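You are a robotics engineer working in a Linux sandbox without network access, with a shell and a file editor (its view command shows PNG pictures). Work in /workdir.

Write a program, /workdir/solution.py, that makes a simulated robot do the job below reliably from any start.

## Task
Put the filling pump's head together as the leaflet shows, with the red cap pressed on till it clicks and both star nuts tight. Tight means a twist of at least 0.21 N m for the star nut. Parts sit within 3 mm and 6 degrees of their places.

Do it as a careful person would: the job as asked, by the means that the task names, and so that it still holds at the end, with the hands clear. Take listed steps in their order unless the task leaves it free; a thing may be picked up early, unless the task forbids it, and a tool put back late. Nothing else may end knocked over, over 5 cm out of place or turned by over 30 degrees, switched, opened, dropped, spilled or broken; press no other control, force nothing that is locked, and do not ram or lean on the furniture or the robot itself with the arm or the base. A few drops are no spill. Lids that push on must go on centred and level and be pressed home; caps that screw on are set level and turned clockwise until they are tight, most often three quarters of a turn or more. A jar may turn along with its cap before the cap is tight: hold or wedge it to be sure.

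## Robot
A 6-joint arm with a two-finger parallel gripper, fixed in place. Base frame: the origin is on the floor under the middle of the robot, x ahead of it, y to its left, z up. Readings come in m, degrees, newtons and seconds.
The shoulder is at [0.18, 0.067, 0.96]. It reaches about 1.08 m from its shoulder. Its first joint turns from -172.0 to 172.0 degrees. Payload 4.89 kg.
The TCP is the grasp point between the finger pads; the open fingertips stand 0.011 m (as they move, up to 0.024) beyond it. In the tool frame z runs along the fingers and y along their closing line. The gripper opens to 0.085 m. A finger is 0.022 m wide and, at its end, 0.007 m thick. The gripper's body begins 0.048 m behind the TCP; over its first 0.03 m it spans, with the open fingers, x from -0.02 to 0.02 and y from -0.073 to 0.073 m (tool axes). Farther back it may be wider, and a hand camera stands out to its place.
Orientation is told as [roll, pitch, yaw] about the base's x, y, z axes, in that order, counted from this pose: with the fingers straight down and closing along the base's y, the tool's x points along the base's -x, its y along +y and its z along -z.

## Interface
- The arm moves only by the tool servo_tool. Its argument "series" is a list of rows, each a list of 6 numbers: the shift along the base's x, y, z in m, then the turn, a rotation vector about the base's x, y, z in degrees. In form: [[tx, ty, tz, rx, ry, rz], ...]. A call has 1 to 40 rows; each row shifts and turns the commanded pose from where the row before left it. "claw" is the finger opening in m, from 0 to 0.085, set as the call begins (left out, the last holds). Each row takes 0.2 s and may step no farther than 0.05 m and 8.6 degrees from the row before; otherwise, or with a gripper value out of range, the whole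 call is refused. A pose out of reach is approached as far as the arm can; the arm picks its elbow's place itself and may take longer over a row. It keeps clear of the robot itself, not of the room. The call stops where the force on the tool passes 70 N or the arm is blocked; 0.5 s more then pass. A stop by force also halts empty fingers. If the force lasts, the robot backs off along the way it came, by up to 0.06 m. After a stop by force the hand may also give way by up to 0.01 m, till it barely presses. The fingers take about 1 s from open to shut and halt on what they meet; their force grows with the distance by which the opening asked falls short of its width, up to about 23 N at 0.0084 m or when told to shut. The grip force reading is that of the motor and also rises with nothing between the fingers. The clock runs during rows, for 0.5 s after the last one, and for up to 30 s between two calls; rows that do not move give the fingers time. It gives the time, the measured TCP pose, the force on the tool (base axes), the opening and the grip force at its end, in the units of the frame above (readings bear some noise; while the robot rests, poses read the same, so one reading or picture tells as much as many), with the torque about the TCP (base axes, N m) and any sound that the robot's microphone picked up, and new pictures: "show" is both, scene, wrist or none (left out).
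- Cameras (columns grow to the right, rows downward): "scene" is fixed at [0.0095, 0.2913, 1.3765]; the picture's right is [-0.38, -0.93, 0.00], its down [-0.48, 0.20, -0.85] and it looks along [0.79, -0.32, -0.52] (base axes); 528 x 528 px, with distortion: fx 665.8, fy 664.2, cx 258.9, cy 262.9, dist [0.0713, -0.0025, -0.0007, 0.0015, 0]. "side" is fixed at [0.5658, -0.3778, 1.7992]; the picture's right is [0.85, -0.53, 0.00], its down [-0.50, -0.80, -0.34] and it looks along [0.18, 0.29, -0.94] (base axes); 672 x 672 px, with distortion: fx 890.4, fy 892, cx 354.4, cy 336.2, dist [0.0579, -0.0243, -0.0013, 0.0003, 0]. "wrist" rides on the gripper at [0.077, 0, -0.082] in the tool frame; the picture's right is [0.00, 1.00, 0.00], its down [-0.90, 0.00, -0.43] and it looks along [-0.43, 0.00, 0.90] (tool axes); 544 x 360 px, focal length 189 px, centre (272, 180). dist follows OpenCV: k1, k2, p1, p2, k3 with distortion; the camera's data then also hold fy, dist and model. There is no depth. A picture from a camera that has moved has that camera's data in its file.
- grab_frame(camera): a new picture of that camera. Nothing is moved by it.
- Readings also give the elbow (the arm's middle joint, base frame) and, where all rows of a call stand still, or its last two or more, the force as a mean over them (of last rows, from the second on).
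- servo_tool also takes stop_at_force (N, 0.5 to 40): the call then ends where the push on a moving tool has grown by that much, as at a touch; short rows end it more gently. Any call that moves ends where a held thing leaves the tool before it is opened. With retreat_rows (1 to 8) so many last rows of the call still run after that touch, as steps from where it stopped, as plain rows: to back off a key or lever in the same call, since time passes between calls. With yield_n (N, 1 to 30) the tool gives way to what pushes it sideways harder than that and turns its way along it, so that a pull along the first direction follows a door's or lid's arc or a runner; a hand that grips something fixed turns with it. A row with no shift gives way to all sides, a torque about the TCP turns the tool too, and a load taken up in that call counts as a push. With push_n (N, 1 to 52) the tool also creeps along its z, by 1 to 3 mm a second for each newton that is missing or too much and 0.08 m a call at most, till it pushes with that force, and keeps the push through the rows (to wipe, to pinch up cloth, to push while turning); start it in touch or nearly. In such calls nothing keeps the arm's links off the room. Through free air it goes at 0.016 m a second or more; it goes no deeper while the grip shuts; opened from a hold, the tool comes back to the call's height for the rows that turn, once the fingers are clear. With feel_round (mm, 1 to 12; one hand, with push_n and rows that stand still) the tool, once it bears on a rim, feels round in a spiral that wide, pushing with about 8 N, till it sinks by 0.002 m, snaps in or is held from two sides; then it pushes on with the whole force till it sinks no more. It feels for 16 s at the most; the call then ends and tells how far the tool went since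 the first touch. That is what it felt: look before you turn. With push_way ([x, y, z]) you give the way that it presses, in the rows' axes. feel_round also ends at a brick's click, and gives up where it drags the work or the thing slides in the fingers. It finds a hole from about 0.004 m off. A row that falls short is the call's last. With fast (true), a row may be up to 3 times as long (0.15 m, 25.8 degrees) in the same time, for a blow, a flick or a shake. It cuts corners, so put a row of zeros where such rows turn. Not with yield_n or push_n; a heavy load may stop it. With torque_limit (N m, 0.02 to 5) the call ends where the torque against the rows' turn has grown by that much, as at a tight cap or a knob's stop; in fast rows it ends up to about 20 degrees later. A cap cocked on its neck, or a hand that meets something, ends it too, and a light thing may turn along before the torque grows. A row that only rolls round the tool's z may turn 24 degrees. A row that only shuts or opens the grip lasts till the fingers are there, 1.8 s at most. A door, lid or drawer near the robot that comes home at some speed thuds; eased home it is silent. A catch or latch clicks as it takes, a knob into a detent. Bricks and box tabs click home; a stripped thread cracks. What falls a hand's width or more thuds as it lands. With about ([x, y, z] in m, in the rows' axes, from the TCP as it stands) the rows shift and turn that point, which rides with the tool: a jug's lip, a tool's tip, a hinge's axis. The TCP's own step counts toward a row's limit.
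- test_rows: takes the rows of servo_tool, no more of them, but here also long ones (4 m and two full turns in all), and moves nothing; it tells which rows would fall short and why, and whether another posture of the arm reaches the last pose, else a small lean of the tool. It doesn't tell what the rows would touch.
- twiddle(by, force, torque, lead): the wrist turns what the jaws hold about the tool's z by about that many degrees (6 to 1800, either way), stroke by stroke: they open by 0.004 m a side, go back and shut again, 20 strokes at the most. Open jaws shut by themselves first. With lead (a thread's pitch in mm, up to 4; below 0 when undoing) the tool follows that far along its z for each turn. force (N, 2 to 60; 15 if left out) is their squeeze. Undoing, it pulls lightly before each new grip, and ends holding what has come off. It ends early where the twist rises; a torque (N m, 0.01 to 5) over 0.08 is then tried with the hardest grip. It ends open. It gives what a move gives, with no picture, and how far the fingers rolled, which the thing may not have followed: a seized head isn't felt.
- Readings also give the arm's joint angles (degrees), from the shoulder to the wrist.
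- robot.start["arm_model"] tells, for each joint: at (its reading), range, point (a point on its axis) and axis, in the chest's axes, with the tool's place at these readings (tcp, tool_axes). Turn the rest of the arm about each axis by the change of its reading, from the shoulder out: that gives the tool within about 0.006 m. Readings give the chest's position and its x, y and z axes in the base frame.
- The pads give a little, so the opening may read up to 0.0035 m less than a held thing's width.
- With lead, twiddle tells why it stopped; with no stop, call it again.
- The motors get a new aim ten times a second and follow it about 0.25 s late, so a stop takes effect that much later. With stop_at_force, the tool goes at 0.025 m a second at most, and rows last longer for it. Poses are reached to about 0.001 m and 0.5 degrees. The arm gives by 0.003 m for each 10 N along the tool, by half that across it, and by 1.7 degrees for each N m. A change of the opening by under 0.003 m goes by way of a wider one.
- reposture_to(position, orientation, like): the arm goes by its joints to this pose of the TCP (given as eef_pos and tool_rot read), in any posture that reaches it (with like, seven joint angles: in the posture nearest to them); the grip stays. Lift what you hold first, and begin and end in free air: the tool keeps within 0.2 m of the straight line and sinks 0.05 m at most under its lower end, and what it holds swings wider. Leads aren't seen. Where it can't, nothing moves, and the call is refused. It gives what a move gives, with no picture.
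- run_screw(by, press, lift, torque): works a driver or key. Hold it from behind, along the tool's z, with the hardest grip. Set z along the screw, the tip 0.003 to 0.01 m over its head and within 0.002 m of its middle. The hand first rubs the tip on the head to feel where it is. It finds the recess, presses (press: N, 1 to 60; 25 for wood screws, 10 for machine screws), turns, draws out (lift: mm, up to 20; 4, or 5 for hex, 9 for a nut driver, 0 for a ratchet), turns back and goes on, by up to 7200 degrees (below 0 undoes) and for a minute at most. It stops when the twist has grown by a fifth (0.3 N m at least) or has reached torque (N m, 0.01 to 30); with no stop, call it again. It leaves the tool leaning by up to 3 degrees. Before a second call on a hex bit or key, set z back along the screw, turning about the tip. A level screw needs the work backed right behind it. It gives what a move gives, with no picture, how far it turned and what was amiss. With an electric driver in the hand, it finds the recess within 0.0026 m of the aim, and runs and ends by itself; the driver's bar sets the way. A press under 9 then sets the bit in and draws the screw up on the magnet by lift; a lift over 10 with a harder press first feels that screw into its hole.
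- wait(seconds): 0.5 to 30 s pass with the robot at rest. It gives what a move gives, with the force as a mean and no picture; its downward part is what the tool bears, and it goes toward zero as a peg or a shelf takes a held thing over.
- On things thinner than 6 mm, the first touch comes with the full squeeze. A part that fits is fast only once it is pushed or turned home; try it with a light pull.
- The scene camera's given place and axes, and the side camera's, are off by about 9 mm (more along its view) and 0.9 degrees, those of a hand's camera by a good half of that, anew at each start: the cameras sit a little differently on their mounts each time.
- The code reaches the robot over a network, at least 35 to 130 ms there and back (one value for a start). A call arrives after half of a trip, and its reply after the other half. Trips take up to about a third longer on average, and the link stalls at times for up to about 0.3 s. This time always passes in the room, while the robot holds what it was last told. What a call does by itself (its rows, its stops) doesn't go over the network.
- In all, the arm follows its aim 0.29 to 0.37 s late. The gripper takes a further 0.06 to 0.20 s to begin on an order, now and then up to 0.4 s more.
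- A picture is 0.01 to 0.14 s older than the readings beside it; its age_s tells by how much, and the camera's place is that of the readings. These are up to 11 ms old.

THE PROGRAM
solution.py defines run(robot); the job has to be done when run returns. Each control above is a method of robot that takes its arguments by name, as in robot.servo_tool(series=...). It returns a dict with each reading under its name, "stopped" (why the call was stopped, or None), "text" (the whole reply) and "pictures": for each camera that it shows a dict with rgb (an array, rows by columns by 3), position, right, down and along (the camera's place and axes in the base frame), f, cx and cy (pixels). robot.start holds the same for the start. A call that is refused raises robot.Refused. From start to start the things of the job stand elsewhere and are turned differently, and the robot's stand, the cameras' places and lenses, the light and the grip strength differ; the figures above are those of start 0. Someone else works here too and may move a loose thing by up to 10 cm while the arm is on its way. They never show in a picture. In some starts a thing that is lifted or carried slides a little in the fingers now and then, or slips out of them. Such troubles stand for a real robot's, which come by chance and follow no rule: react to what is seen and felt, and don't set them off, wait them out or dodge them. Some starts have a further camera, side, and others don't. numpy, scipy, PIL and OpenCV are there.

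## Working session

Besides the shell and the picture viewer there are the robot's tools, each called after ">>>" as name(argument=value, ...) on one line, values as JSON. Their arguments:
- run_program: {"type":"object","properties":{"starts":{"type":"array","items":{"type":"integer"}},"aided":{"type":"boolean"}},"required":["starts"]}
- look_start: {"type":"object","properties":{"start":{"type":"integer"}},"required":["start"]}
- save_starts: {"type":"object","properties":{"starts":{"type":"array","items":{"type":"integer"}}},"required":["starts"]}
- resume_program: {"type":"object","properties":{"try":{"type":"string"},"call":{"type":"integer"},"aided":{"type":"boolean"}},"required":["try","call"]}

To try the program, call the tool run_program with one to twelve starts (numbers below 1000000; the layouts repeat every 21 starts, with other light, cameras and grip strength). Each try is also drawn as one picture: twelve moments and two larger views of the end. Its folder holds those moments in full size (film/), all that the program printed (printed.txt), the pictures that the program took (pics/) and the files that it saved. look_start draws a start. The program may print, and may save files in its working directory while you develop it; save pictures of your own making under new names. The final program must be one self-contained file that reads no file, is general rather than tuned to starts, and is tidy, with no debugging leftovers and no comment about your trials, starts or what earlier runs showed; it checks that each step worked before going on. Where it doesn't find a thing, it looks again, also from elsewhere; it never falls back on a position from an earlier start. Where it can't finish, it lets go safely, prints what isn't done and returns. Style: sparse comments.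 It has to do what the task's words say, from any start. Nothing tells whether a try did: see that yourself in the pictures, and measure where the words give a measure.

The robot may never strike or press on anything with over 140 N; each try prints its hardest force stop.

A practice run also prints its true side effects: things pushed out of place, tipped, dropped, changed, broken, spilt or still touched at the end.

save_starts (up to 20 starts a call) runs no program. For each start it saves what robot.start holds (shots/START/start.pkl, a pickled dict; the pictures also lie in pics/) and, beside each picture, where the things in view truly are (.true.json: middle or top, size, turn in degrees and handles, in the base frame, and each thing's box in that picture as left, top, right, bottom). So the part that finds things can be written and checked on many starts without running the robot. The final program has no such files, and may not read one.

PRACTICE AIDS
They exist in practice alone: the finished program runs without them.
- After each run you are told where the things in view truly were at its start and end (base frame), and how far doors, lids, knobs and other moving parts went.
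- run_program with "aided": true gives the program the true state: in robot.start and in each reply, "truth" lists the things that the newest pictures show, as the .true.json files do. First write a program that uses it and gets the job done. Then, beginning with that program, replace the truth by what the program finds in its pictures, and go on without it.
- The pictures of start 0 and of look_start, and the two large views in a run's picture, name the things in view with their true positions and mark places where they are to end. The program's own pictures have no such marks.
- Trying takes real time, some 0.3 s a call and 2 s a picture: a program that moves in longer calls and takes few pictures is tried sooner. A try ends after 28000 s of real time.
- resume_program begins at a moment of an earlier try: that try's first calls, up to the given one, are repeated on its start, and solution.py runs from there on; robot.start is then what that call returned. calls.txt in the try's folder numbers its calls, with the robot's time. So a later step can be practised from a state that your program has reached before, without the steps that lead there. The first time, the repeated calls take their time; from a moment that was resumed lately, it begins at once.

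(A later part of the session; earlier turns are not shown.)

View /workdir/v.png

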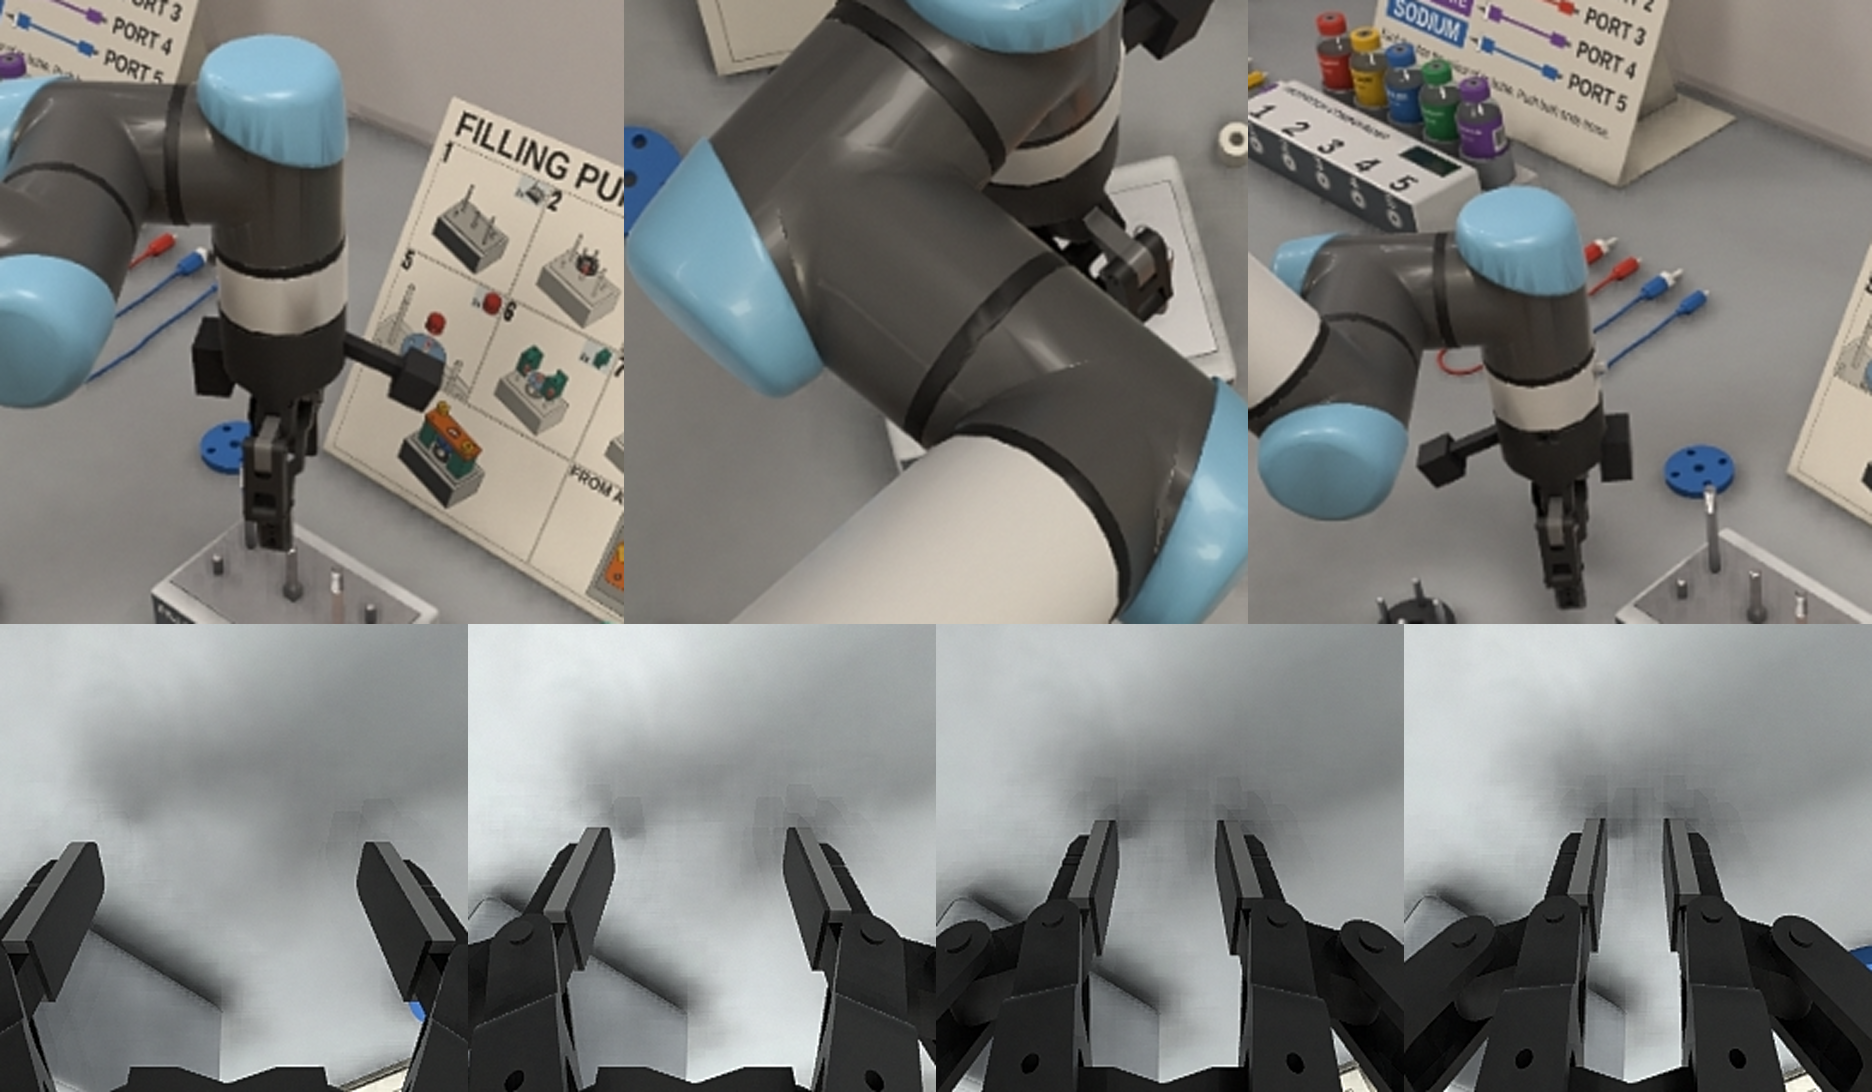

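```bash
cd /workdir; cat > dev/geo.py <<'E'
import cv2, pickle, json, numpy as np, sys
from scipy.spatial.transform import Rotation as Rot
from scipy.optimize import least_squares
def load(paths):
    V=[]
    for p in paths:
        for t,d,e in pickle.load(open(p,'rb')):
            if 'wrist' in d['pictures']:
                c=d['pictures']['wrist']; R=np.array([c['right'],c['down'],c['along']]).T
                V.append(dict(tag=t,im=c['rgb'],P=np.array(c['position']),R=Rot.from_matrix(R).as_matrix(),f=c['f'],e=e,truth=d.get('truth')))
    return V
def cam(v,k): return v['P']+v['R']@k[:3], v['R']@Rot.from_rotvec(k[3:6]).as_matrix()
def proj(v,k,X):
    P,R=cam(v,k); q=(np.asarray(X)-P)@R
    return q[...,:2]/q[...,2:]*(v['f']+k[6])+np.array([272,180])+k[7:9]
def back(v,k,uv,z):
    P,R=cam(v,k); d=R@np.r_[(np.array(uv)-np.array([272,180])-k[7:9])/(v['f']+k[6]),1]; return P+d*(z-P[2])/d[2]
def ortho(v,k,c,yaw,z,half,res):
    n=int(2*half[0]/res),int(2*half[1]/res)
    x,y=np.meshgrid((np.arange(n[0])-n[0]/2+.5)*res,-(np.arange(n[1])-n[1]/2+.5)*res)
    a=np.radians(yaw); X=np.stack([c[0]+x*np.cos(a)-y*np.sin(a),c[1]+x*np.sin(a)+y*np.cos(a),x*0+z],-1)
    uv=proj(v,k,X).astype(np.float32); return cv2.remap(v['im'],uv[...,0],uv[...,1],cv2.INTER_CUBIC)
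E
cat > dev/g1.py <<'E'
from geo import *
V=load(['../runs/003_start2/out.pkl','../runs/004_start2/out.pkl'])
T=[t for t in json.load(open('../shots/2/pics/000_side.true.json'))['things'] if t['name'] in('rotor disc','retaining cap','star nut')]
obs=[]
k=np.zeros(9); k[7:9]=-.5
for v in V:
    h=cv2.cvtColor(v['im'],cv2.COLOR_RGB2HSV)
    for t in T:
        H={'rotor disc':(100,115),'retaining cap':(0,5),'star nut':(19,30)}[t['name']]
        hh=h[...,0].astype(int); hh[hh>170]=0
        m=((hh>=H[0])&(hh<=H[1])&(h[...,1]>120)).astype(np.uint8)
        n,l,s,c=cv2.connectedComponentsWithStats(m); X=np.array(t['centre']); u=proj(v,k,X)
        if n<2 or not(40<u[0]<500 and 30<u[1]<215): continue
        d=np.linalg.norm(c[1:]-u,axis=1)+1e3*(s[1:,4]<30); i=d.argmin()
        if d[i]<18: obs.append((v,X,c[i+1]))
print(len(obs))
r=least_squares(lambda x:np.concatenate([proj(v,np.r_[x,k[6:]],X)-u for v,X,u in obs]),np.zeros(6),loss='soft_l1',f_scale=.5,x_scale=.001)
print(r.x[:3]*1000,np.degrees(r.x[3:]),np.median(abs(r.fun))); k[:6]=r.x; np.save('k2.npy',k)
A=lambda p:(np.array(p)+.5)/4.5-.5+[170,50]; B=lambda p:(np.array(p)-[945,0]+.5)/4.5-.5+[175,70]
pts={'studAtop':((857,590),(1680,830)),'studAbase':((700,430),(1577,577)),'dowAtop':((613,322),(1652,482)),'shafttop':((458,637),(1383,555)),'dowBtop':((333,757),(1112,480)),'studBbase':((241,637),(1157,313)),'pl1':((603,118),(1775,372)),'pl2':((95,617),(1075,150)),'pl3':((365,828),(1020,533)),'b1':((578,32),(1820,312)),'b2':((40,585),(1062,65)),'b3':((378,858),(993,563))}
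for n,(a,b) in pts.items():
    r=least_squares(lambda X:np.r_[proj(V[1],k,X)-A(a),proj(V[5],k,X)-B(b)],[.52,-.438,.8])
    q=Rot.from_euler('z',91,degrees=True).apply(r.x-[.52,-.438,.74]); print(n,np.round(q*1000,1),np.round(r.fun,1))
tr={t['name']:t for t in json.load(open('../shots/2/pics/000_side.true.json'))['things'][::-1]}
ims=[]
for i,n in zip(range(6,13),['pump rotor','pump roller','rotor disc','track shoe','rotor guard','retaining cap','star nut']):
    t=tr[n]; z=t['foot_top_z'][1] if n!='pump rotor' else .748
    im=ortho(V[i],k,t['centre'],t['yaw'],z,(.08 if 'guard' in n else .04,.04),.0002).copy()
    for g in range(0,im.shape[1],50):
        for j in range(0,400,50): cv2.circle(im,(g,j),1,(255,0,255),-1)
    ims.append(im)
cv2.imwrite('../v.png',np.vstack([np.hstack(ims[:4]),np.hstack(ims[4:])])[:,:,::-1])
E
cd dev; python3 g1.py
```

```text
16
[ 0.11578265 -1.74466081  7.03135232] [0.17060949 0.2149482  0.14612623] 0.2108953432113907
studAtop [-55.9  17.  139.8] [ 0.  0.  0. -0.]
studAbase [-56.   16.8  60.3] [ 0.1  0.1  0.1 -0.1]
dowAtop [-55.6 -17.1  75.6] [ 0.1  0.1  0.1 -0.2]
shafttop [ -0.5  -0.3 107.6] [ 0.   0.1  0.1 -0.1]
dowBtop [54.3 16.  76.4] [-0. -0. -0.  0.]
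studBbase [ 54.7 -17.1  61.1] [-0.1 -0.2 -0.1  0.2]
pl1 [-77.6 -44.   59.9] [-0. -0. -0.  0.]
pl2 [ 76.1 -44.1  61.1] [-0.1 -0.2 -0.1  0.2]
pl3 [77.  46.6 57.6] [ 0.  0.  0. -0.]
b1 [-83.9 -58.1  53.6] [-0.1 -0.2 -0.2  0.3]
b2 [ 82.2 -57.9  56.3] [-0.1 -0.2 -0.1  0.2]
b3 [82.5 57.2 57. ] [ 0.1  0.2  0.1 -0.2]
```

View /workdir/v.png

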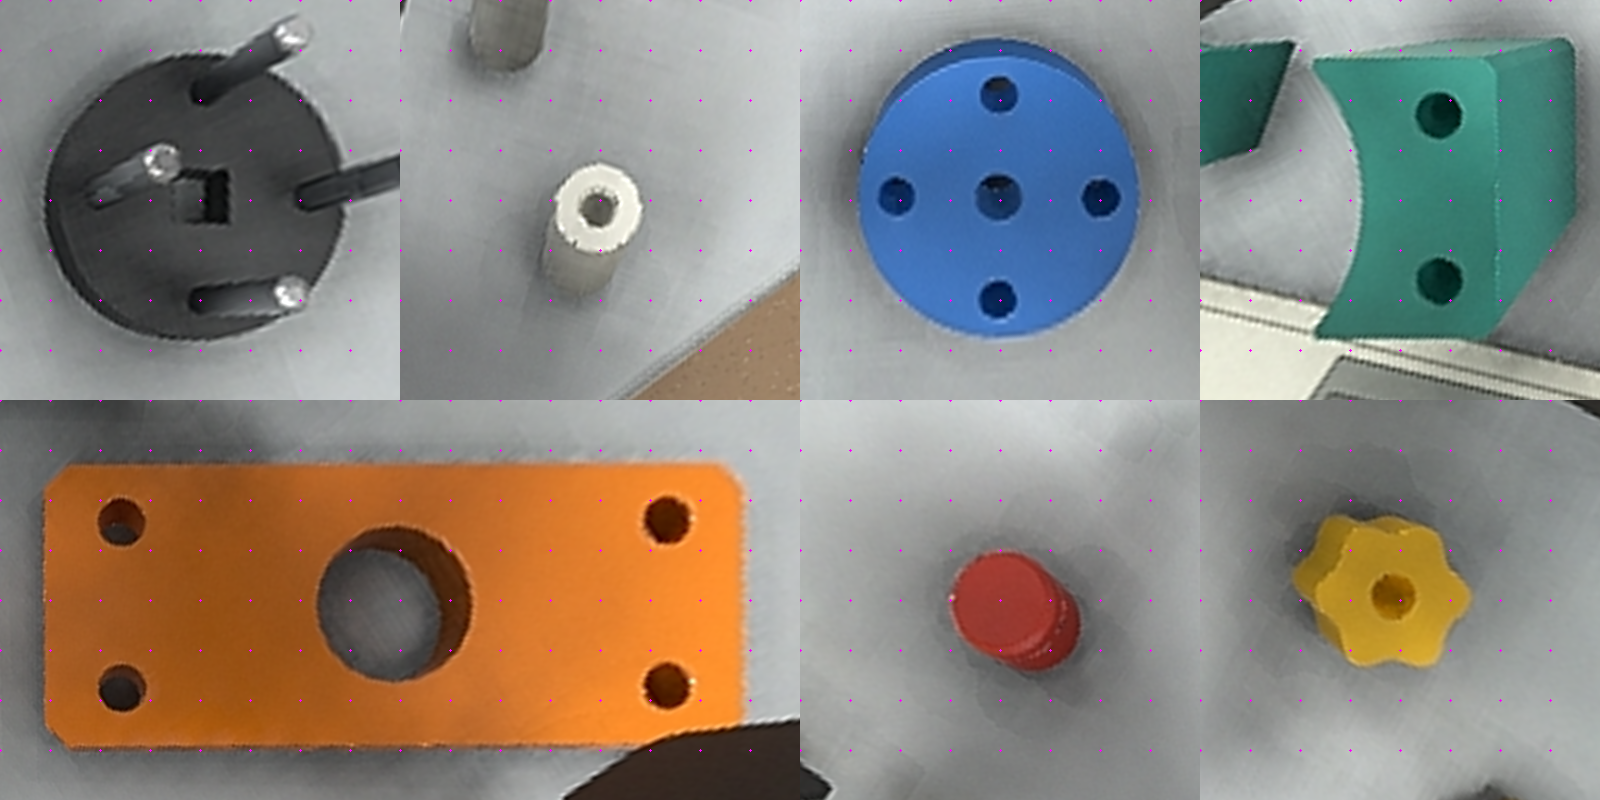

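```bash
cd /workdir; cat > dev/g2.py <<'E'
from geo import *
V=load(['../runs/003_start2/out.pkl','../runs/004_start2/out.pkl'])
TR=[t for t in json.load(open('../shots/2/pics/000_side.true.json'))['things'] if 'size' in t and 'leaf' not in t['name'] and 'line' not in t['name']]
k=np.load('k2.npy')
for v in V:
    im=v['im'].astype(np.float32); m=(im.max(2)-im.min(2)<25)&(im.min(2)>90)&(im.max(2)<240); g=np.median(im[m],0); v['f32']=im/g
    dark=(im.max(2)<75)&(im.max(2)-im.min(2)<30); dark[:205]=0
    n,l=cv2.connectedComponents(cv2.morphologyEx(dark.astype(np.uint8),cv2.MORPH_CLOSE,np.ones((5,5)))); ids=set(l[-1])-{0}
    v['mask']=cv2.dilate(np.isin(l,list(ids)).astype(np.uint8),np.ones((13,13)))
G=dict(pz=60,sx=56,sy=17,sr=4,sz=142,thr=4.2,dr=4,dz=77,hr=4,hz=108,sq=5,sqz=68,px=78,py=46,bx=85,by=60,bz=57,
 rr=29,rz=8,pr=21,pinr=3,pinz=38,rsq=5.5,lr=9,lz=20,lh=3.7,cr=29,cz=9,cp=21,ch=3.8,cc=4.7,
 sb=12,sw=29,sa=16,st=26,shz=56,shy=17,shh=4.7,gx=72,gy=29,gz=10,ghx=56,ghy=17,gh=4.7,gc=16,kr=11,kz=13,kb=.5,nr=14.2,na=1.8,nb=0,nz=17,nh=4.3,nz0=0)
def circ(x,y,r,n=32):
    a=np.arange(n)*2*np.pi/n; r=r/np.cos(np.pi/n)**.67; return np.c_[x+r*np.cos(a),y+r*np.sin(a)]
def poly(p,ns):
    p=np.array(p,float); ns=np.broadcast_to(ns,len(p)); return np.vstack([np.linspace(a,b,n,endpoint=False) for a,b,n in zip(p,np.roll(p,-1,0),ns)])
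def rect(a,b,n): return poly([(a,-b),(a,b),(-a,b),(-a,-b)],n)
L=np.ones(3)/3
def chroma(c): c=np.array(c,float); c-=c.mean(); return c/np.linalg.norm(c)
def model(n,g):
    g=type('G',(),g); E=[]  # outline,z0,z1,signal,which
    four=[(1,0),(0,1),(-1,0),(0,-1)]
    if n=='pump drive':
        for s in(1,-1):
            E+=[(circ(-s*g.sx,s*g.sy,g.sr,24),g.pz,118,-L,'bv'),(circ(-s*g.sx,s*g.sy,g.thr,24),124,g.sz-2,-L,'v'),(circ(s*g.sx,s*g.sy,g.dr,24),g.pz,g.dz-1.5,-L,'bv')]
        E+=[(circ(0,0,g.hr,24),70,g.hz-2,-L,'v'),(rect(g.sq,g.sq,5),g.pz,g.sqz,-L,'bvt'),(rect(g.bx,g.by,30),0,g.bz,L,'t')]
    if n=='pump rotor':
        E+=[(circ(0,0,g.rr,48),0,g.rz,-L,'tb'),(rect(g.rsq,g.rsq,5),0,g.rz,None,'a')]+[(circ(a*g.pr,b*g.pr,g.pinr,24),g.rz,g.pinz-2,-L,'v') for a,b in four]
    if n=='pump roller': E+=[(circ(0,0,g.lr),0,g.lz,L,'a'),(circ(0,0,g.lh,16),0,g.lz,-L,'a')]
    if n=='rotor disc':
        c=chroma((55,120,205)); E+=[(circ(0,0,g.cr,48),0,g.cz,c,'tb'),(circ(0,0,g.cc,16),0,g.cz,-np.array([0,.2,.8]),'a')]+[(circ(a*g.cp,b*g.cp,g.ch,16),0,g.cz,-np.array([0,.2,.8]),'a') for a,b in four]
    if n=='track shoe':
        c=chroma((45,140,120)); d=g.st-g.sa; R=(g.sw**2+d*d)/(2*d); a=np.linspace(1,-1,20,endpoint=False)*np.arcsin(g.sw/R)
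        o=np.vstack([poly([(-g.st,-g.sw),(g.sb-3,-g.sw),(g.sb,-g.sw+3),(g.sb,g.sw-3),(g.sb-3,g.sw),(-g.st,g.sw)],[12,1,18,1,12,1])[:-1],np.c_[-g.sa-R+R*np.cos(a),R*np.sin(a)]])
        E+=[(o,0,g.shz,c,'tbv')]+[(circ(0,s*g.shy,g.shh,16),0,g.shz,-np.array([0,.6,.4]),'a') for s in(1,-1)]
    if n=='rotor guard':
        c=chroma((230,125,35)); x,y=g.gx,g.gy
        E+=[(poly([(x,5-y),(x,y-5),(x-5,y),(5-x,y),(-x,y-5),(-x,5-y),(5-x,-y),(x-5,-y)],[12,1,30,1]*2),0,g.gz,c,'tb'),(circ(0,0,g.gc),0,g.gz,-np.array([.8,.2,0]),'a')]+[(circ(a*g.ghx,b*g.ghy,g.gh,16),0,g.gz,-np.array([.8,.2,0]),'a') for a in(1,-1) for b in(1,-1)]
    if n=='retaining cap': E+=[(circ(0,0,g.kr),g.kb,g.kz,chroma((190,50,45)),'tbv')]
    if n=='star nut':
        a=np.arange(48)*np.pi/24; r=g.nr+g.na*np.cos(6*a)+g.nb*np.cos(12*a)
        E+=[(np.c_[r*np.cos(a),r*np.sin(a)],g.nz0,g.nz,chroma((225,170,25)),'tb'),(circ(0,0,g.nh,16),0,g.nz,-np.array([.6,.4,0]),'a')]
    return E
def samples(E,c,sel=None):
    P=[];T=[];N=[];S=[];B=[];out=[]
    for j,(o,z0,z1,sig,w) in enumerate(E):
        nx=np.roll(o,-1,0); m=(o+nx)/2; t=nx-o; n=np.c_[t[:,1],-t[:,0]]
        if sel is None:
            f=((c[:2]-m)*n).sum(1)/np.linalg.norm(n,axis=1)/np.linalg.norm(c-np.r_[m.mean(0),z1],axis=-1); tr=np.nonzero((f>0)!=(np.roll(f,1)>0))[0]
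            s=(np.nonzero(f<-.02)[0] if 't' in w else np.arange(len(o)) if 'a' in w else [],np.nonzero(f>.05)[0] if 'b' in w else [],tr if 'v' in w else [],max(2,int((z1-z0)/2.5)))
        else: s=sel[j]
        out.append(s); sig=np.zeros(3) if sig is None else sig
        for idx,z in((s[0],z1),(s[1],z0)):
            for i in idx: P.append((*m[i],z));T.append((*t[i],0));N.append((*n[i],0));S.append(sig)
        for i in s[2]:
            for z in np.linspace(z0,z1,s[3]+2)[1:-1]: P.append((*o[i],z));T.append((0,0,1));N.append((*(n[i]/np.linalg.norm(n[i])+n[i-1]/np.linalg.norm(n[i-1])),0));S.append(sig)
    return np.array(P)/1000,np.array(T),np.array(N),np.array(S),out
def RZ(a): return np.array([[np.cos(a),-np.sin(a),0],[np.sin(a),np.cos(a),0],[0,0,1]])
poses=[np.array([*t['centre'][:2],np.radians(t['yaw'])]) for t in TR]
for t,p in zip(TR,poses):
    if t['name']=='track shoe': p[:2]+=RZ(p[2])[:2,0]*.009
poses=np.array(poses)
def measure(v,X,T,N,S,w):
    u=proj(v,k,X); t=proj(v,k,X+T/np.linalg.norm(T,axis=1)[:,None]*1e-4)-u; n=np.c_[t[:,1],-t[:,0]]/np.linalg.norm(t,axis=1)[:,None]
    n*=np.sign(((proj(v,k,X+N/np.linalg.norm(N,axis=1)[:,None]*1e-4)-u)*n).sum(1))[:,None]
    s=np.arange(-w-.5,w+.51,.25); q=(u[:,None]+n[:,None]*s[:,None]).astype(np.float32)
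    pr=cv2.remap(v['f32'],q[...,0],q[...,1],cv2.INTER_CUBIC); d=pr[:,:-4]-pr[:,4:]
    e=np.where(abs(S).sum(1)[:,None]>0,(d*S[:,None]).sum(2),abs(d.mean(2))); s=s[2:-2]
    i=(e*np.exp(-.5*(s/w)**2)).argmax(1); j=np.clip(i,1,len(s)-2); r=np.arange(len(u)); a,b,c=e[r,j-1],e[r,j],e[r,j+1]
    off=s[j]+.25*np.clip((a-c)/(2*(a-2*b+c)-1e-9),-1,1)
    ui=np.clip(u.round().astype(int),0,[543,359])
    ok=(i==j)&(b>.06)&(u>4).all(1)&(u<[539,355]).all(1)&(v['mask'][ui[:,1],ui[:,0]]==0)
    return u+n*off[:,None],n,ok
keys=[x for x in G if x not in('sz','dz','hz','pinz')]
for it,w in enumerate((4,3,2,1.5,1.5)):
    O=[]
    for vi,v in enumerate(V):
        for oi,t in enumerate(TR):
            p=poses[oi]; R=RZ(p[2]); o=np.r_[p[:2],.74]; C=cam(v,k)[0]
            if np.linalg.norm(C-o)>(.3 if oi==0 else .26): continue
            if ((o-C)@cam(v,k)[1])[2]<.05: continue
            P,T,N,S,sel=samples(model(t['name'],G),(C-o)@R*1000)
            q,n,ok=measure(v,P@R.T+o,T@R.T,N@R.T,S,w)
            if ok.mean()>.5: O.append((vi,oi,sel,q,n,ok))
    gk=keys if it>0 else []
    def res(k,poses,G,names=None):
        M={}
        out=[]
        for vi,oi,sel,q,n,ok in O:
            nm=TR[oi]['name']
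            if nm not in M: M[nm]=model(nm,G)
            key=(vi,oi)
            if names is None or nm in names: P=samples(M[nm],None,sel)[0]
            else: P=cache[key]
            if names is None: cache[key]=P
            out.append(((proj(V[vi],k,P@RZ(poses[oi,2]).T+np.r_[poses[oi,:2],.74])-q)*n).sum(1)[ok])
        return np.concatenate(out)
    cache={}; r0=res(k,poses,G); J=[]
    for i in range(9): kk=k.copy(); kk[i]+=1e-5; J.append((res(kk,poses,G,[])-r0)/1e-5)
    for i in range(poses.size): pp=poses.copy(); pp.flat[i]+=1e-5; J.append((res(k,pp,G,[])-r0)/1e-5)
    for x in gk:
        G2={**G,x:G[x]+.01}; nm=[n for n in set(t['name'] for t in TR) if any(abs(a[0]-b[0]).max()+abs(a[1]-b[1])+abs(a[2]-b[2])>0 for a,b in zip(model(n,G),model(n,G2)))]
        J.append((res(k,poses,G2,nm)-r0)/.01)
    J=np.array(J).T; lam=np.r_[np.ones(6),[1e-2 if it>1 else 1e6]*3,np.ones(poses.size)*10,np.ones(len(gk))*.05]; dx=np.zeros(J.shape[1])
    for _ in range(10):
        r=r0+J@dx; W=1/(1+(r/(.15*w))**2); dx=-np.linalg.solve(J.T@(J*W[:,None])+np.diag(lam),J.T@(W*r0))
    k+=dx[:9]; poses+=dx[9:9+poses.size].reshape(-1,3)
    for x,d in zip(gk,dx[9+poses.size:]): G[x]+=d
    print(len(O),len(r),np.median(abs(r)),np.round(k[:3]*1000,2),np.round(np.degrees(k[3:6]),2),np.round(k[6:],2))
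print({a:round(float(b),2) for a,b in G.items()})
for t,p in zip(TR,poses): print(t['name'],np.round((p[:2]-t['centre'][:2])*1000,1),round(np.degrees(p[2])-t['yaw'],1))
np.save('k2b.npy',k); pickle.dump((G,poses),open('g2.pkl','wb'))
E
cd dev; time python3 g2.py
```

```text
39 6055 0.34889973622621406 [ 0.44 -0.93  3.62] [ 0.23  0.22 -0.07] [-0.  -0.5 -0.5]
37 5879 0.15306403420761433 [ 0.71 -1.8   5.21] [ 0.13  0.15 -0.02] [-0.  -0.5 -0.5]
38 5867 0.14704294330516682 [ 0.67 -1.65  4.9 ] [-0.    0.08 -0.  ] [-0.04 -0.79  0.08]
38 5829 0.14671658045954855 [ 0.67 -1.57  4.72] [-0.    0.08 -0.  ] [-0.08 -0.78  0.05]
38 5825 0.14715406371310727 [ 0.68 -1.46  4.47] [-0.01  0.08  0.  ] [-0.05 -0.79  0.08]
{'pz': 62.02, 'sx': 56.0, 'sy': 17.0, 'sr': 3.88, 'sz': 142.0, 'thr': 3.87, 'dr': 3.93, 'dz': 77.0, 'hr': 3.93, 'hz': 108.0, 'sq': 4.95, 'sqz': 72.65, 'px': 78.0, 'py': 46.0, 'bx': 84.62, 'by': 59.29, 'bz': 56.06, 'rr': 28.96, 'rz': 9.23, 'pr': 20.79, 'pinr': 2.77, 'pinz': 38.0, 'rsq': 5.48, 'lr': 8.97, 'lz': 19.56, 'lh': 3.51, 'cr': 28.86, 'cz': 8.5, 'cp': 21.07, 'ch': 3.86, 'cc': 4.78, 'sb': 12.17, 'sw': 28.82, 'sa': 15.9, 'st': 27.72, 'shz': 54.97, 'shy': 17.12, 'shh': 4.79, 'gx': 75.54, 'gy': 30.21, 'gz': 4.24, 'ghx': 58.88, 'ghy': 17.84, 'gh': 5.11, 'gc': 16.82, 'kr': 10.69, 'kz': 12.59, 'kb': 0.67, 'nr': 14.27, 'na': 1.47, 'nb': 0.04, 'nz': 16.9, 'nh': 4.41, 'nz0': 5.18}
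pump drive [0.3 0.7] 0.2
pump rotor [0.8 0.6] 0.1
pump roller [-0.2  0.8] 0.0
pump roller [0.6 0.4] 0.0
pump roller [0.3 0.6] 0.0
pump roller [0.9 0.1] 0.0
rotor disc [ 0.9 -0.1] -0.2
track shoe [-0.1  7. ] 0.6
track shoe [ 8.9 -1.6] 0.0
rotor guard [ 2.2 -3. ] 0.3
retaining cap [0.8 0.1] 1.4
star nut [0.  0.6] -0.4
star nut [0.1 0. ] -0.4
real	0m6.393s
user	0m6.875s
sys	0m0.160s
```

```bash
cd /workdir/dev; sed -i "s/^keys=.*/keys=[x for x in G if x not in('sz','dz','hz','pinz','gx','gz')]/; s/enumerate((4,3,2,1.5,1.5))/enumerate((5,4,3,3,2,1.5,1.5))/; s/if it>0 else/if it>2 else/; s/1e-2 if it>1/1e-2 if it>3/" g2.py; cat >> g2.py <<'E'
def draw(vi,box,Z):
    v=V[vi]; x,y,w,h=box; im=cv2.resize(v['im'][y:y+h,x:x+w],None,fx=Z,fy=Z,interpolation=cv2.INTER_CUBIC)
    for v2,oi,sel,q,n,ok in O:
        if v2!=vi: continue
        P=samples(model(TR[oi]['name'],G),None,sel)[0]; u=proj(v,k,P@RZ(poses[oi,2]).T+np.r_[poses[oi,:2],.74])
        for a,o in zip(u,ok): cv2.circle(im,tuple(((a-[x,y]+.5)*Z-.5).round().astype(int)),1,(255,0,255) if o else (0,255,0),-1)
    return im
cv2.imwrite('../v.png',np.vstack([np.hstack([draw(1,(80,60,300,200),3),draw(10,(150,90,300,200),3)]),np.hstack([draw(9,(180,140,120,120),5),draw(12,(195,160,120,120),5),draw(6,(210,135,120,120),5)])])[:,:,::-1])
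E
python3 g2.py
```

```text
39 6116 0.36096532008423077 [ 0.5  -1.05  3.67] [ 0.21  0.2  -0.06] [-0.  -0.5 -0.5]
37 5935 0.31574007850946695 [ 0.56 -1.19  3.51] [ 0.14  0.18 -0.05] [-0.  -0.5 -0.5]
37 5880 0.30222054686493793 [ 0.52 -1.07  3.43] [ 0.16  0.2  -0.07] [-0.  -0.5 -0.5]
37 5882 0.15715719205845696 [ 0.71 -1.29  4.08] [ 0.12  0.15 -0.01] [-0.  -0.5 -0.5]
38 5864 0.14909206452377366 [ 0.66 -1.23  4.05] [ 0.    0.08 -0.01] [-0.03 -0.8   0.05]
38 5832 0.14504634910489386 [ 0.65 -1.25  3.99] [-0.01  0.08 -0.01] [ 0.  -0.8  0.1]
38 5828 0.1455751291735424 [ 0.65 -1.24  4.02] [-0.    0.08 -0.  ] [ 0.   -0.82  0.07]
{'pz': 62.49, 'sx': 55.99, 'sy': 16.99, 'sr': 3.88, 'sz': 142.0, 'thr': 3.88, 'dr': 3.92, 'dz': 77.0, 'hr': 3.92, 'hz': 108.0, 'sq': 4.95, 'sqz': 73.14, 'px': 78.0, 'py': 46.0, 'bx': 84.61, 'by': 59.29, 'bz': 56.52, 'rr': 29.05, 'rz': 9.25, 'pr': 20.94, 'pinr': 2.85, 'pinz': 38.0, 'rsq': 5.49, 'lr': 8.97, 'lz': 20.02, 'lh': 3.51, 'cr': 28.98, 'cz': 8.53, 'cp': 21.15, 'ch': 3.88, 'cc': 4.81, 'sb': 12.12, 'sw': 28.89, 'sa': 15.93, 'st': 27.78, 'shz': 55.29, 'shy': 17.14, 'shh': 4.79, 'gx': 72.0, 'gy': 28.54, 'gz': 10.0, 'ghx': 56.15, 'ghy': 17.01, 'gh': 4.87, 'gc': 16.03, 'kr': 10.69, 'kz': 13.04, 'kb': 1.18, 'nr': 14.27, 'na': 1.47, 'nb': 0.04, 'nz': 17.36, 'nh': 4.42, 'nz0': 5.62}
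pump drive [0.3 0.7] 0.2
pump rotor [1.  0.4] 0.0
pump roller [-0.2  0.8] 0.0
pump roller [0.6 0.4] 0.0
pump roller [0.3 0.6] -0.0
pump roller [0.9 0. ] 0.0
rotor disc [ 1.2 -0.2] -0.2
track shoe [-0.1  6.9] 0.6
track shoe [ 8.9 -1.6] 0.0
rotor guard [0.3 0.2] 0.4
retaining cap [ 0.8 -0. ] 3.8
star nut [0.1 0.6] -0.3
star nut [0.1 0. ] -0.1
```

View /workdir/v.png

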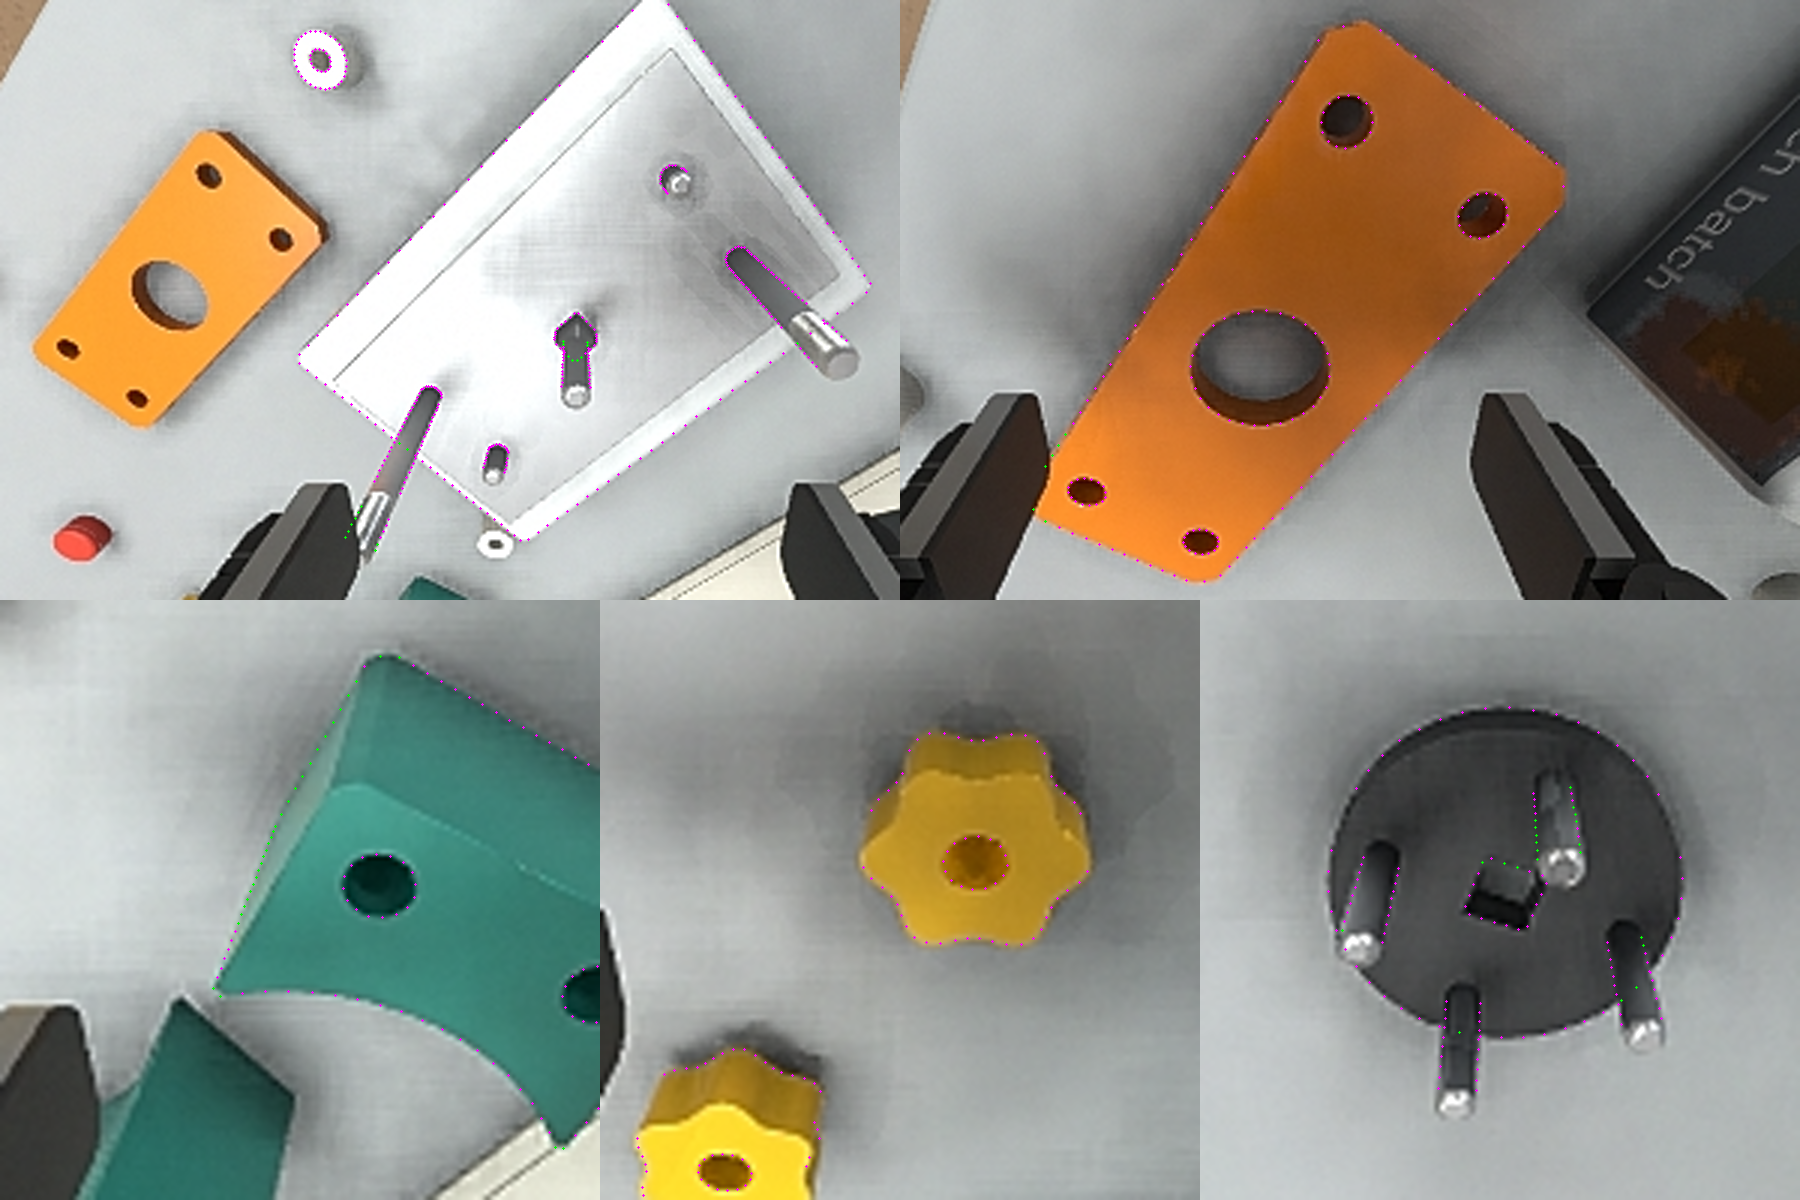

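>>> save_starts(starts=[20,21,22,23,42,43,44,100,1000,5001,77777,123456])

```text
shots/20: start.pkl, pics/000_scene.true.json, pics/000_wrist.true.json, pics/000_side.true.json
shots/21: start.pkl, pics/000_scene.true.json, pics/000_wrist.true.json, pics/000_side.true.json
shots/22: start.pkl, pics/000_scene.true.json, pics/000_wrist.true.json, pics/000_side.true.json
shots/23: start.pkl, pics/000_scene.true.json, pics/000_wrist.true.json, pics/000_side.true.json
shots/42: start.pkl, pics/000_scene.true.json, pics/000_wrist.true.json, pics/000_side.true.json
shots/43: start.pkl, pics/000_scene.true.json, pics/000_wrist.true.json, pics/000_side.true.json
shots/44: start.pkl, pics/000_scene.true.json, pics/000_wrist.true.json, pics/000_side.true.json
shots/100: start.pkl, pics/000_scene.true.json, pics/000_wrist.true.json, pics/000_side.true.json
shots/1000: start.pkl, pics/000_scene.true.json, pics/000_wrist.true.json, pics/000_side.true.json
shots/5001: start.pkl, pics/000_scene.true.json, pics/000_wrist.true.json, pics/000_side.true.json
shots/77777: start.pkl, pics/000_scene.true.json, pics/000_wrist.true.json, pics/000_side.true.json
shots/123456: start.pkl, pics/000_scene.true.json, pics/000_wrist.true.json, pics/000_side.true.json
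```

```bash
cd /workdir; cat > t.py <<E
import json,numpy as np,glob,os
def truth(s):
    T={}
    for c in ('side','scene','wrist'):
        f=f'shots/{s}/pics/000_{c}.true.json'
        if os.path.exists(f):
            for t in json.load(open(f))['things']:
                if 'size' in t and 'line' not in t['name']: T[(t['name'],tuple(t['centre']))]=t
    return list(T.values())
if __name__=='__main__':
  for s in list(range(24))+[42,43,44,100,1000,5001,77777,123456]:
    T=truth(s); d=[t for t in T if t['name']=='pump drive'][0]
    r=lambda t:np.hypot(t['centre'][0]-.06,t['centre'][1])
    a=np.radians(d['yaw']); R=np.array([[np.cos(a),np.sin(a)],[-np.sin(a),np.cos(a)]])
    P=[t for t in T if t['name'] not in('pump drive','pump leaflet')]
    gap=lambda t:np.linalg.norm(np.maximum(abs(R@(np.array(t['centre'][:2])-d['centre'][:2]))-[.085,.06],0))-t['size'][1]/2
    g=min(P,key=gap); lf=[t for t in T if 'leaf' in t['name']]
    print(s,os.path.exists(f'shots/{s}/pics/000_side.png'),d['centre'][:2],'%.2f'%r(d),[(t['name'].split()[-1],round(float(r(t)),3)) for t in P if r(t)>.9],'gap',g['name'].split()[-1],round(gap(g)*1000),'span',round(max(np.linalg.norm(np.array(t['centre'][:2])-d['centre'][:2]) for t in P),2),[(t['centre'][:2],t['yaw']) for t in lf])
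E
python3 t.py
```

```text
0 True [0.831, -0.019] 0.77 [('roller', 0.925), ('shoe', 0.991), ('cap', 0.91), ('nut', 0.999)] gap guard 35 span 0.34 []
1 True [0.457, -0.65] 0.76 [('cap', 0.918), ('nut', 1.0)] gap roller 43 span 0.36 []
2 True [0.52, -0.438] 0.64 [('shoe', 0.927)] gap roller 30 span 0.32 []
3 True [0.556, -0.521] 0.72 [('shoe', 1.005)] gap roller 38 span 0.37 []
4 True [0.456, -0.581] 0.70 [('shoe', 0.98), ('shoe', 0.919)] gap guard 37 span 0.34 [([0.741, -0.487], -90.0)]
5 True [0.396, -0.565] 0.66 [] gap roller 61 span 0.32 []
6 True [0.509, -0.585] 0.74 [('cap', 0.918), ('nut', 0.904)] gap shoe 37 span 0.27 []
7 True [0.479, -0.617] 0.75 [('roller', 0.95), ('cap', 0.974)] gap shoe 22 span 0.39 []
8 True [0.465, -0.69] 0.80 [('shoe', 0.993), ('shoe', 0.964), ('cap', 0.9), ('nut', 0.914)] gap cap 28 span 0.33 []
9 True [0.448, -0.492] 0.63 [] gap guard 32 span 0.34 []
10 True [0.806, -0.159] 0.76 [('roller', 0.909), ('shoe', 0.992), ('shoe', 0.925), ('cap', 0.919)] gap guard 31 span 0.31 []
11 True [0.442, -0.658] 0.76 [('shoe', 0.932), ('shoe', 1.042), ('nut', 0.995)] gap guard 64 span 0.31 []
12 True [0.445, -0.656] 0.76 [('shoe', 0.921), ('shoe', 0.936), ('nut', 0.999)] gap roller 30 span 0.37 []
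13 True [0.437, -0.586] 0.70 [('shoe', 0.93)] gap guard 29 span 0.33 [([0.699, -0.493], -80.0)]
14 True [0.682, -0.024] 0.62 [] gap shoe 31 span 0.31 [([0.931, -0.223], -142.0)]
15 True [0.824, -0.099] 0.77 [('shoe', 0.948), ('nut', 1.027)] gap cap 46 span 0.33 []
16 True [0.517, -0.6] 0.75 [('shoe', 0.955), ('cap', 0.944)] gap nut 32 span 0.33 []
17 True [0.646, -0.395] 0.71 [] gap guard 32 span 0.31 []
18 True [0.39, 0.665] 0.74 [('shoe', 0.927)] gap shoe 15 span 0.31 []
19 True [0.541, -0.589] 0.76 [('shoe', 0.952)] gap shoe 26 span 0.37 []
20 True [0.475, -0.529] 0.67 [] gap rotor 27 span 0.29 []
21 True [0.831, -0.019] 0.77 [('roller', 0.925), ('shoe', 0.991), ('cap', 0.91), ('nut', 0.999)] gap guard 35 span 0.34 []
22 True [0.457, -0.65] 0.76 [('cap', 0.918), ('nut', 1.0)] gap roller 43 span 0.36 []
23 True [0.52, -0.437] 0.63 [('shoe', 0.927)] gap roller 31 span 0.32 []
42 True [0.831, -0.019] 0.77 [('roller', 0.925), ('shoe', 0.991), ('cap', 0.91), ('nut', 0.999)] gap guard 35 span 0.34 []
43 True [0.457, -0.65] 0.76 [('cap', 0.918), ('nut', 1.0)] gap roller 43 span 0.36 []
44 True [0.52, -0.437] 0.63 [('shoe', 0.927)] gap roller 31 span 0.32 []
100 True [0.517, -0.601] 0.76 [('shoe', 0.955), ('cap', 0.944)] gap nut 31 span 0.33 []
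1000 True [0.437, -0.586] 0.70 [('shoe', 0.929)] gap guard 29 span 0.33 []
5001 True [0.556, -0.521] 0.72 [('shoe', 1.005)] gap roller 38 span 0.37 []
77777 True [0.682, -0.024] 0.62 [] gap shoe 31 span 0.31 [([0.931, -0.223], -142.0)]
123456 True [0.39, 0.665] 0.74 [('shoe', 0.927)] gap shoe 15 span 0.31 []
```

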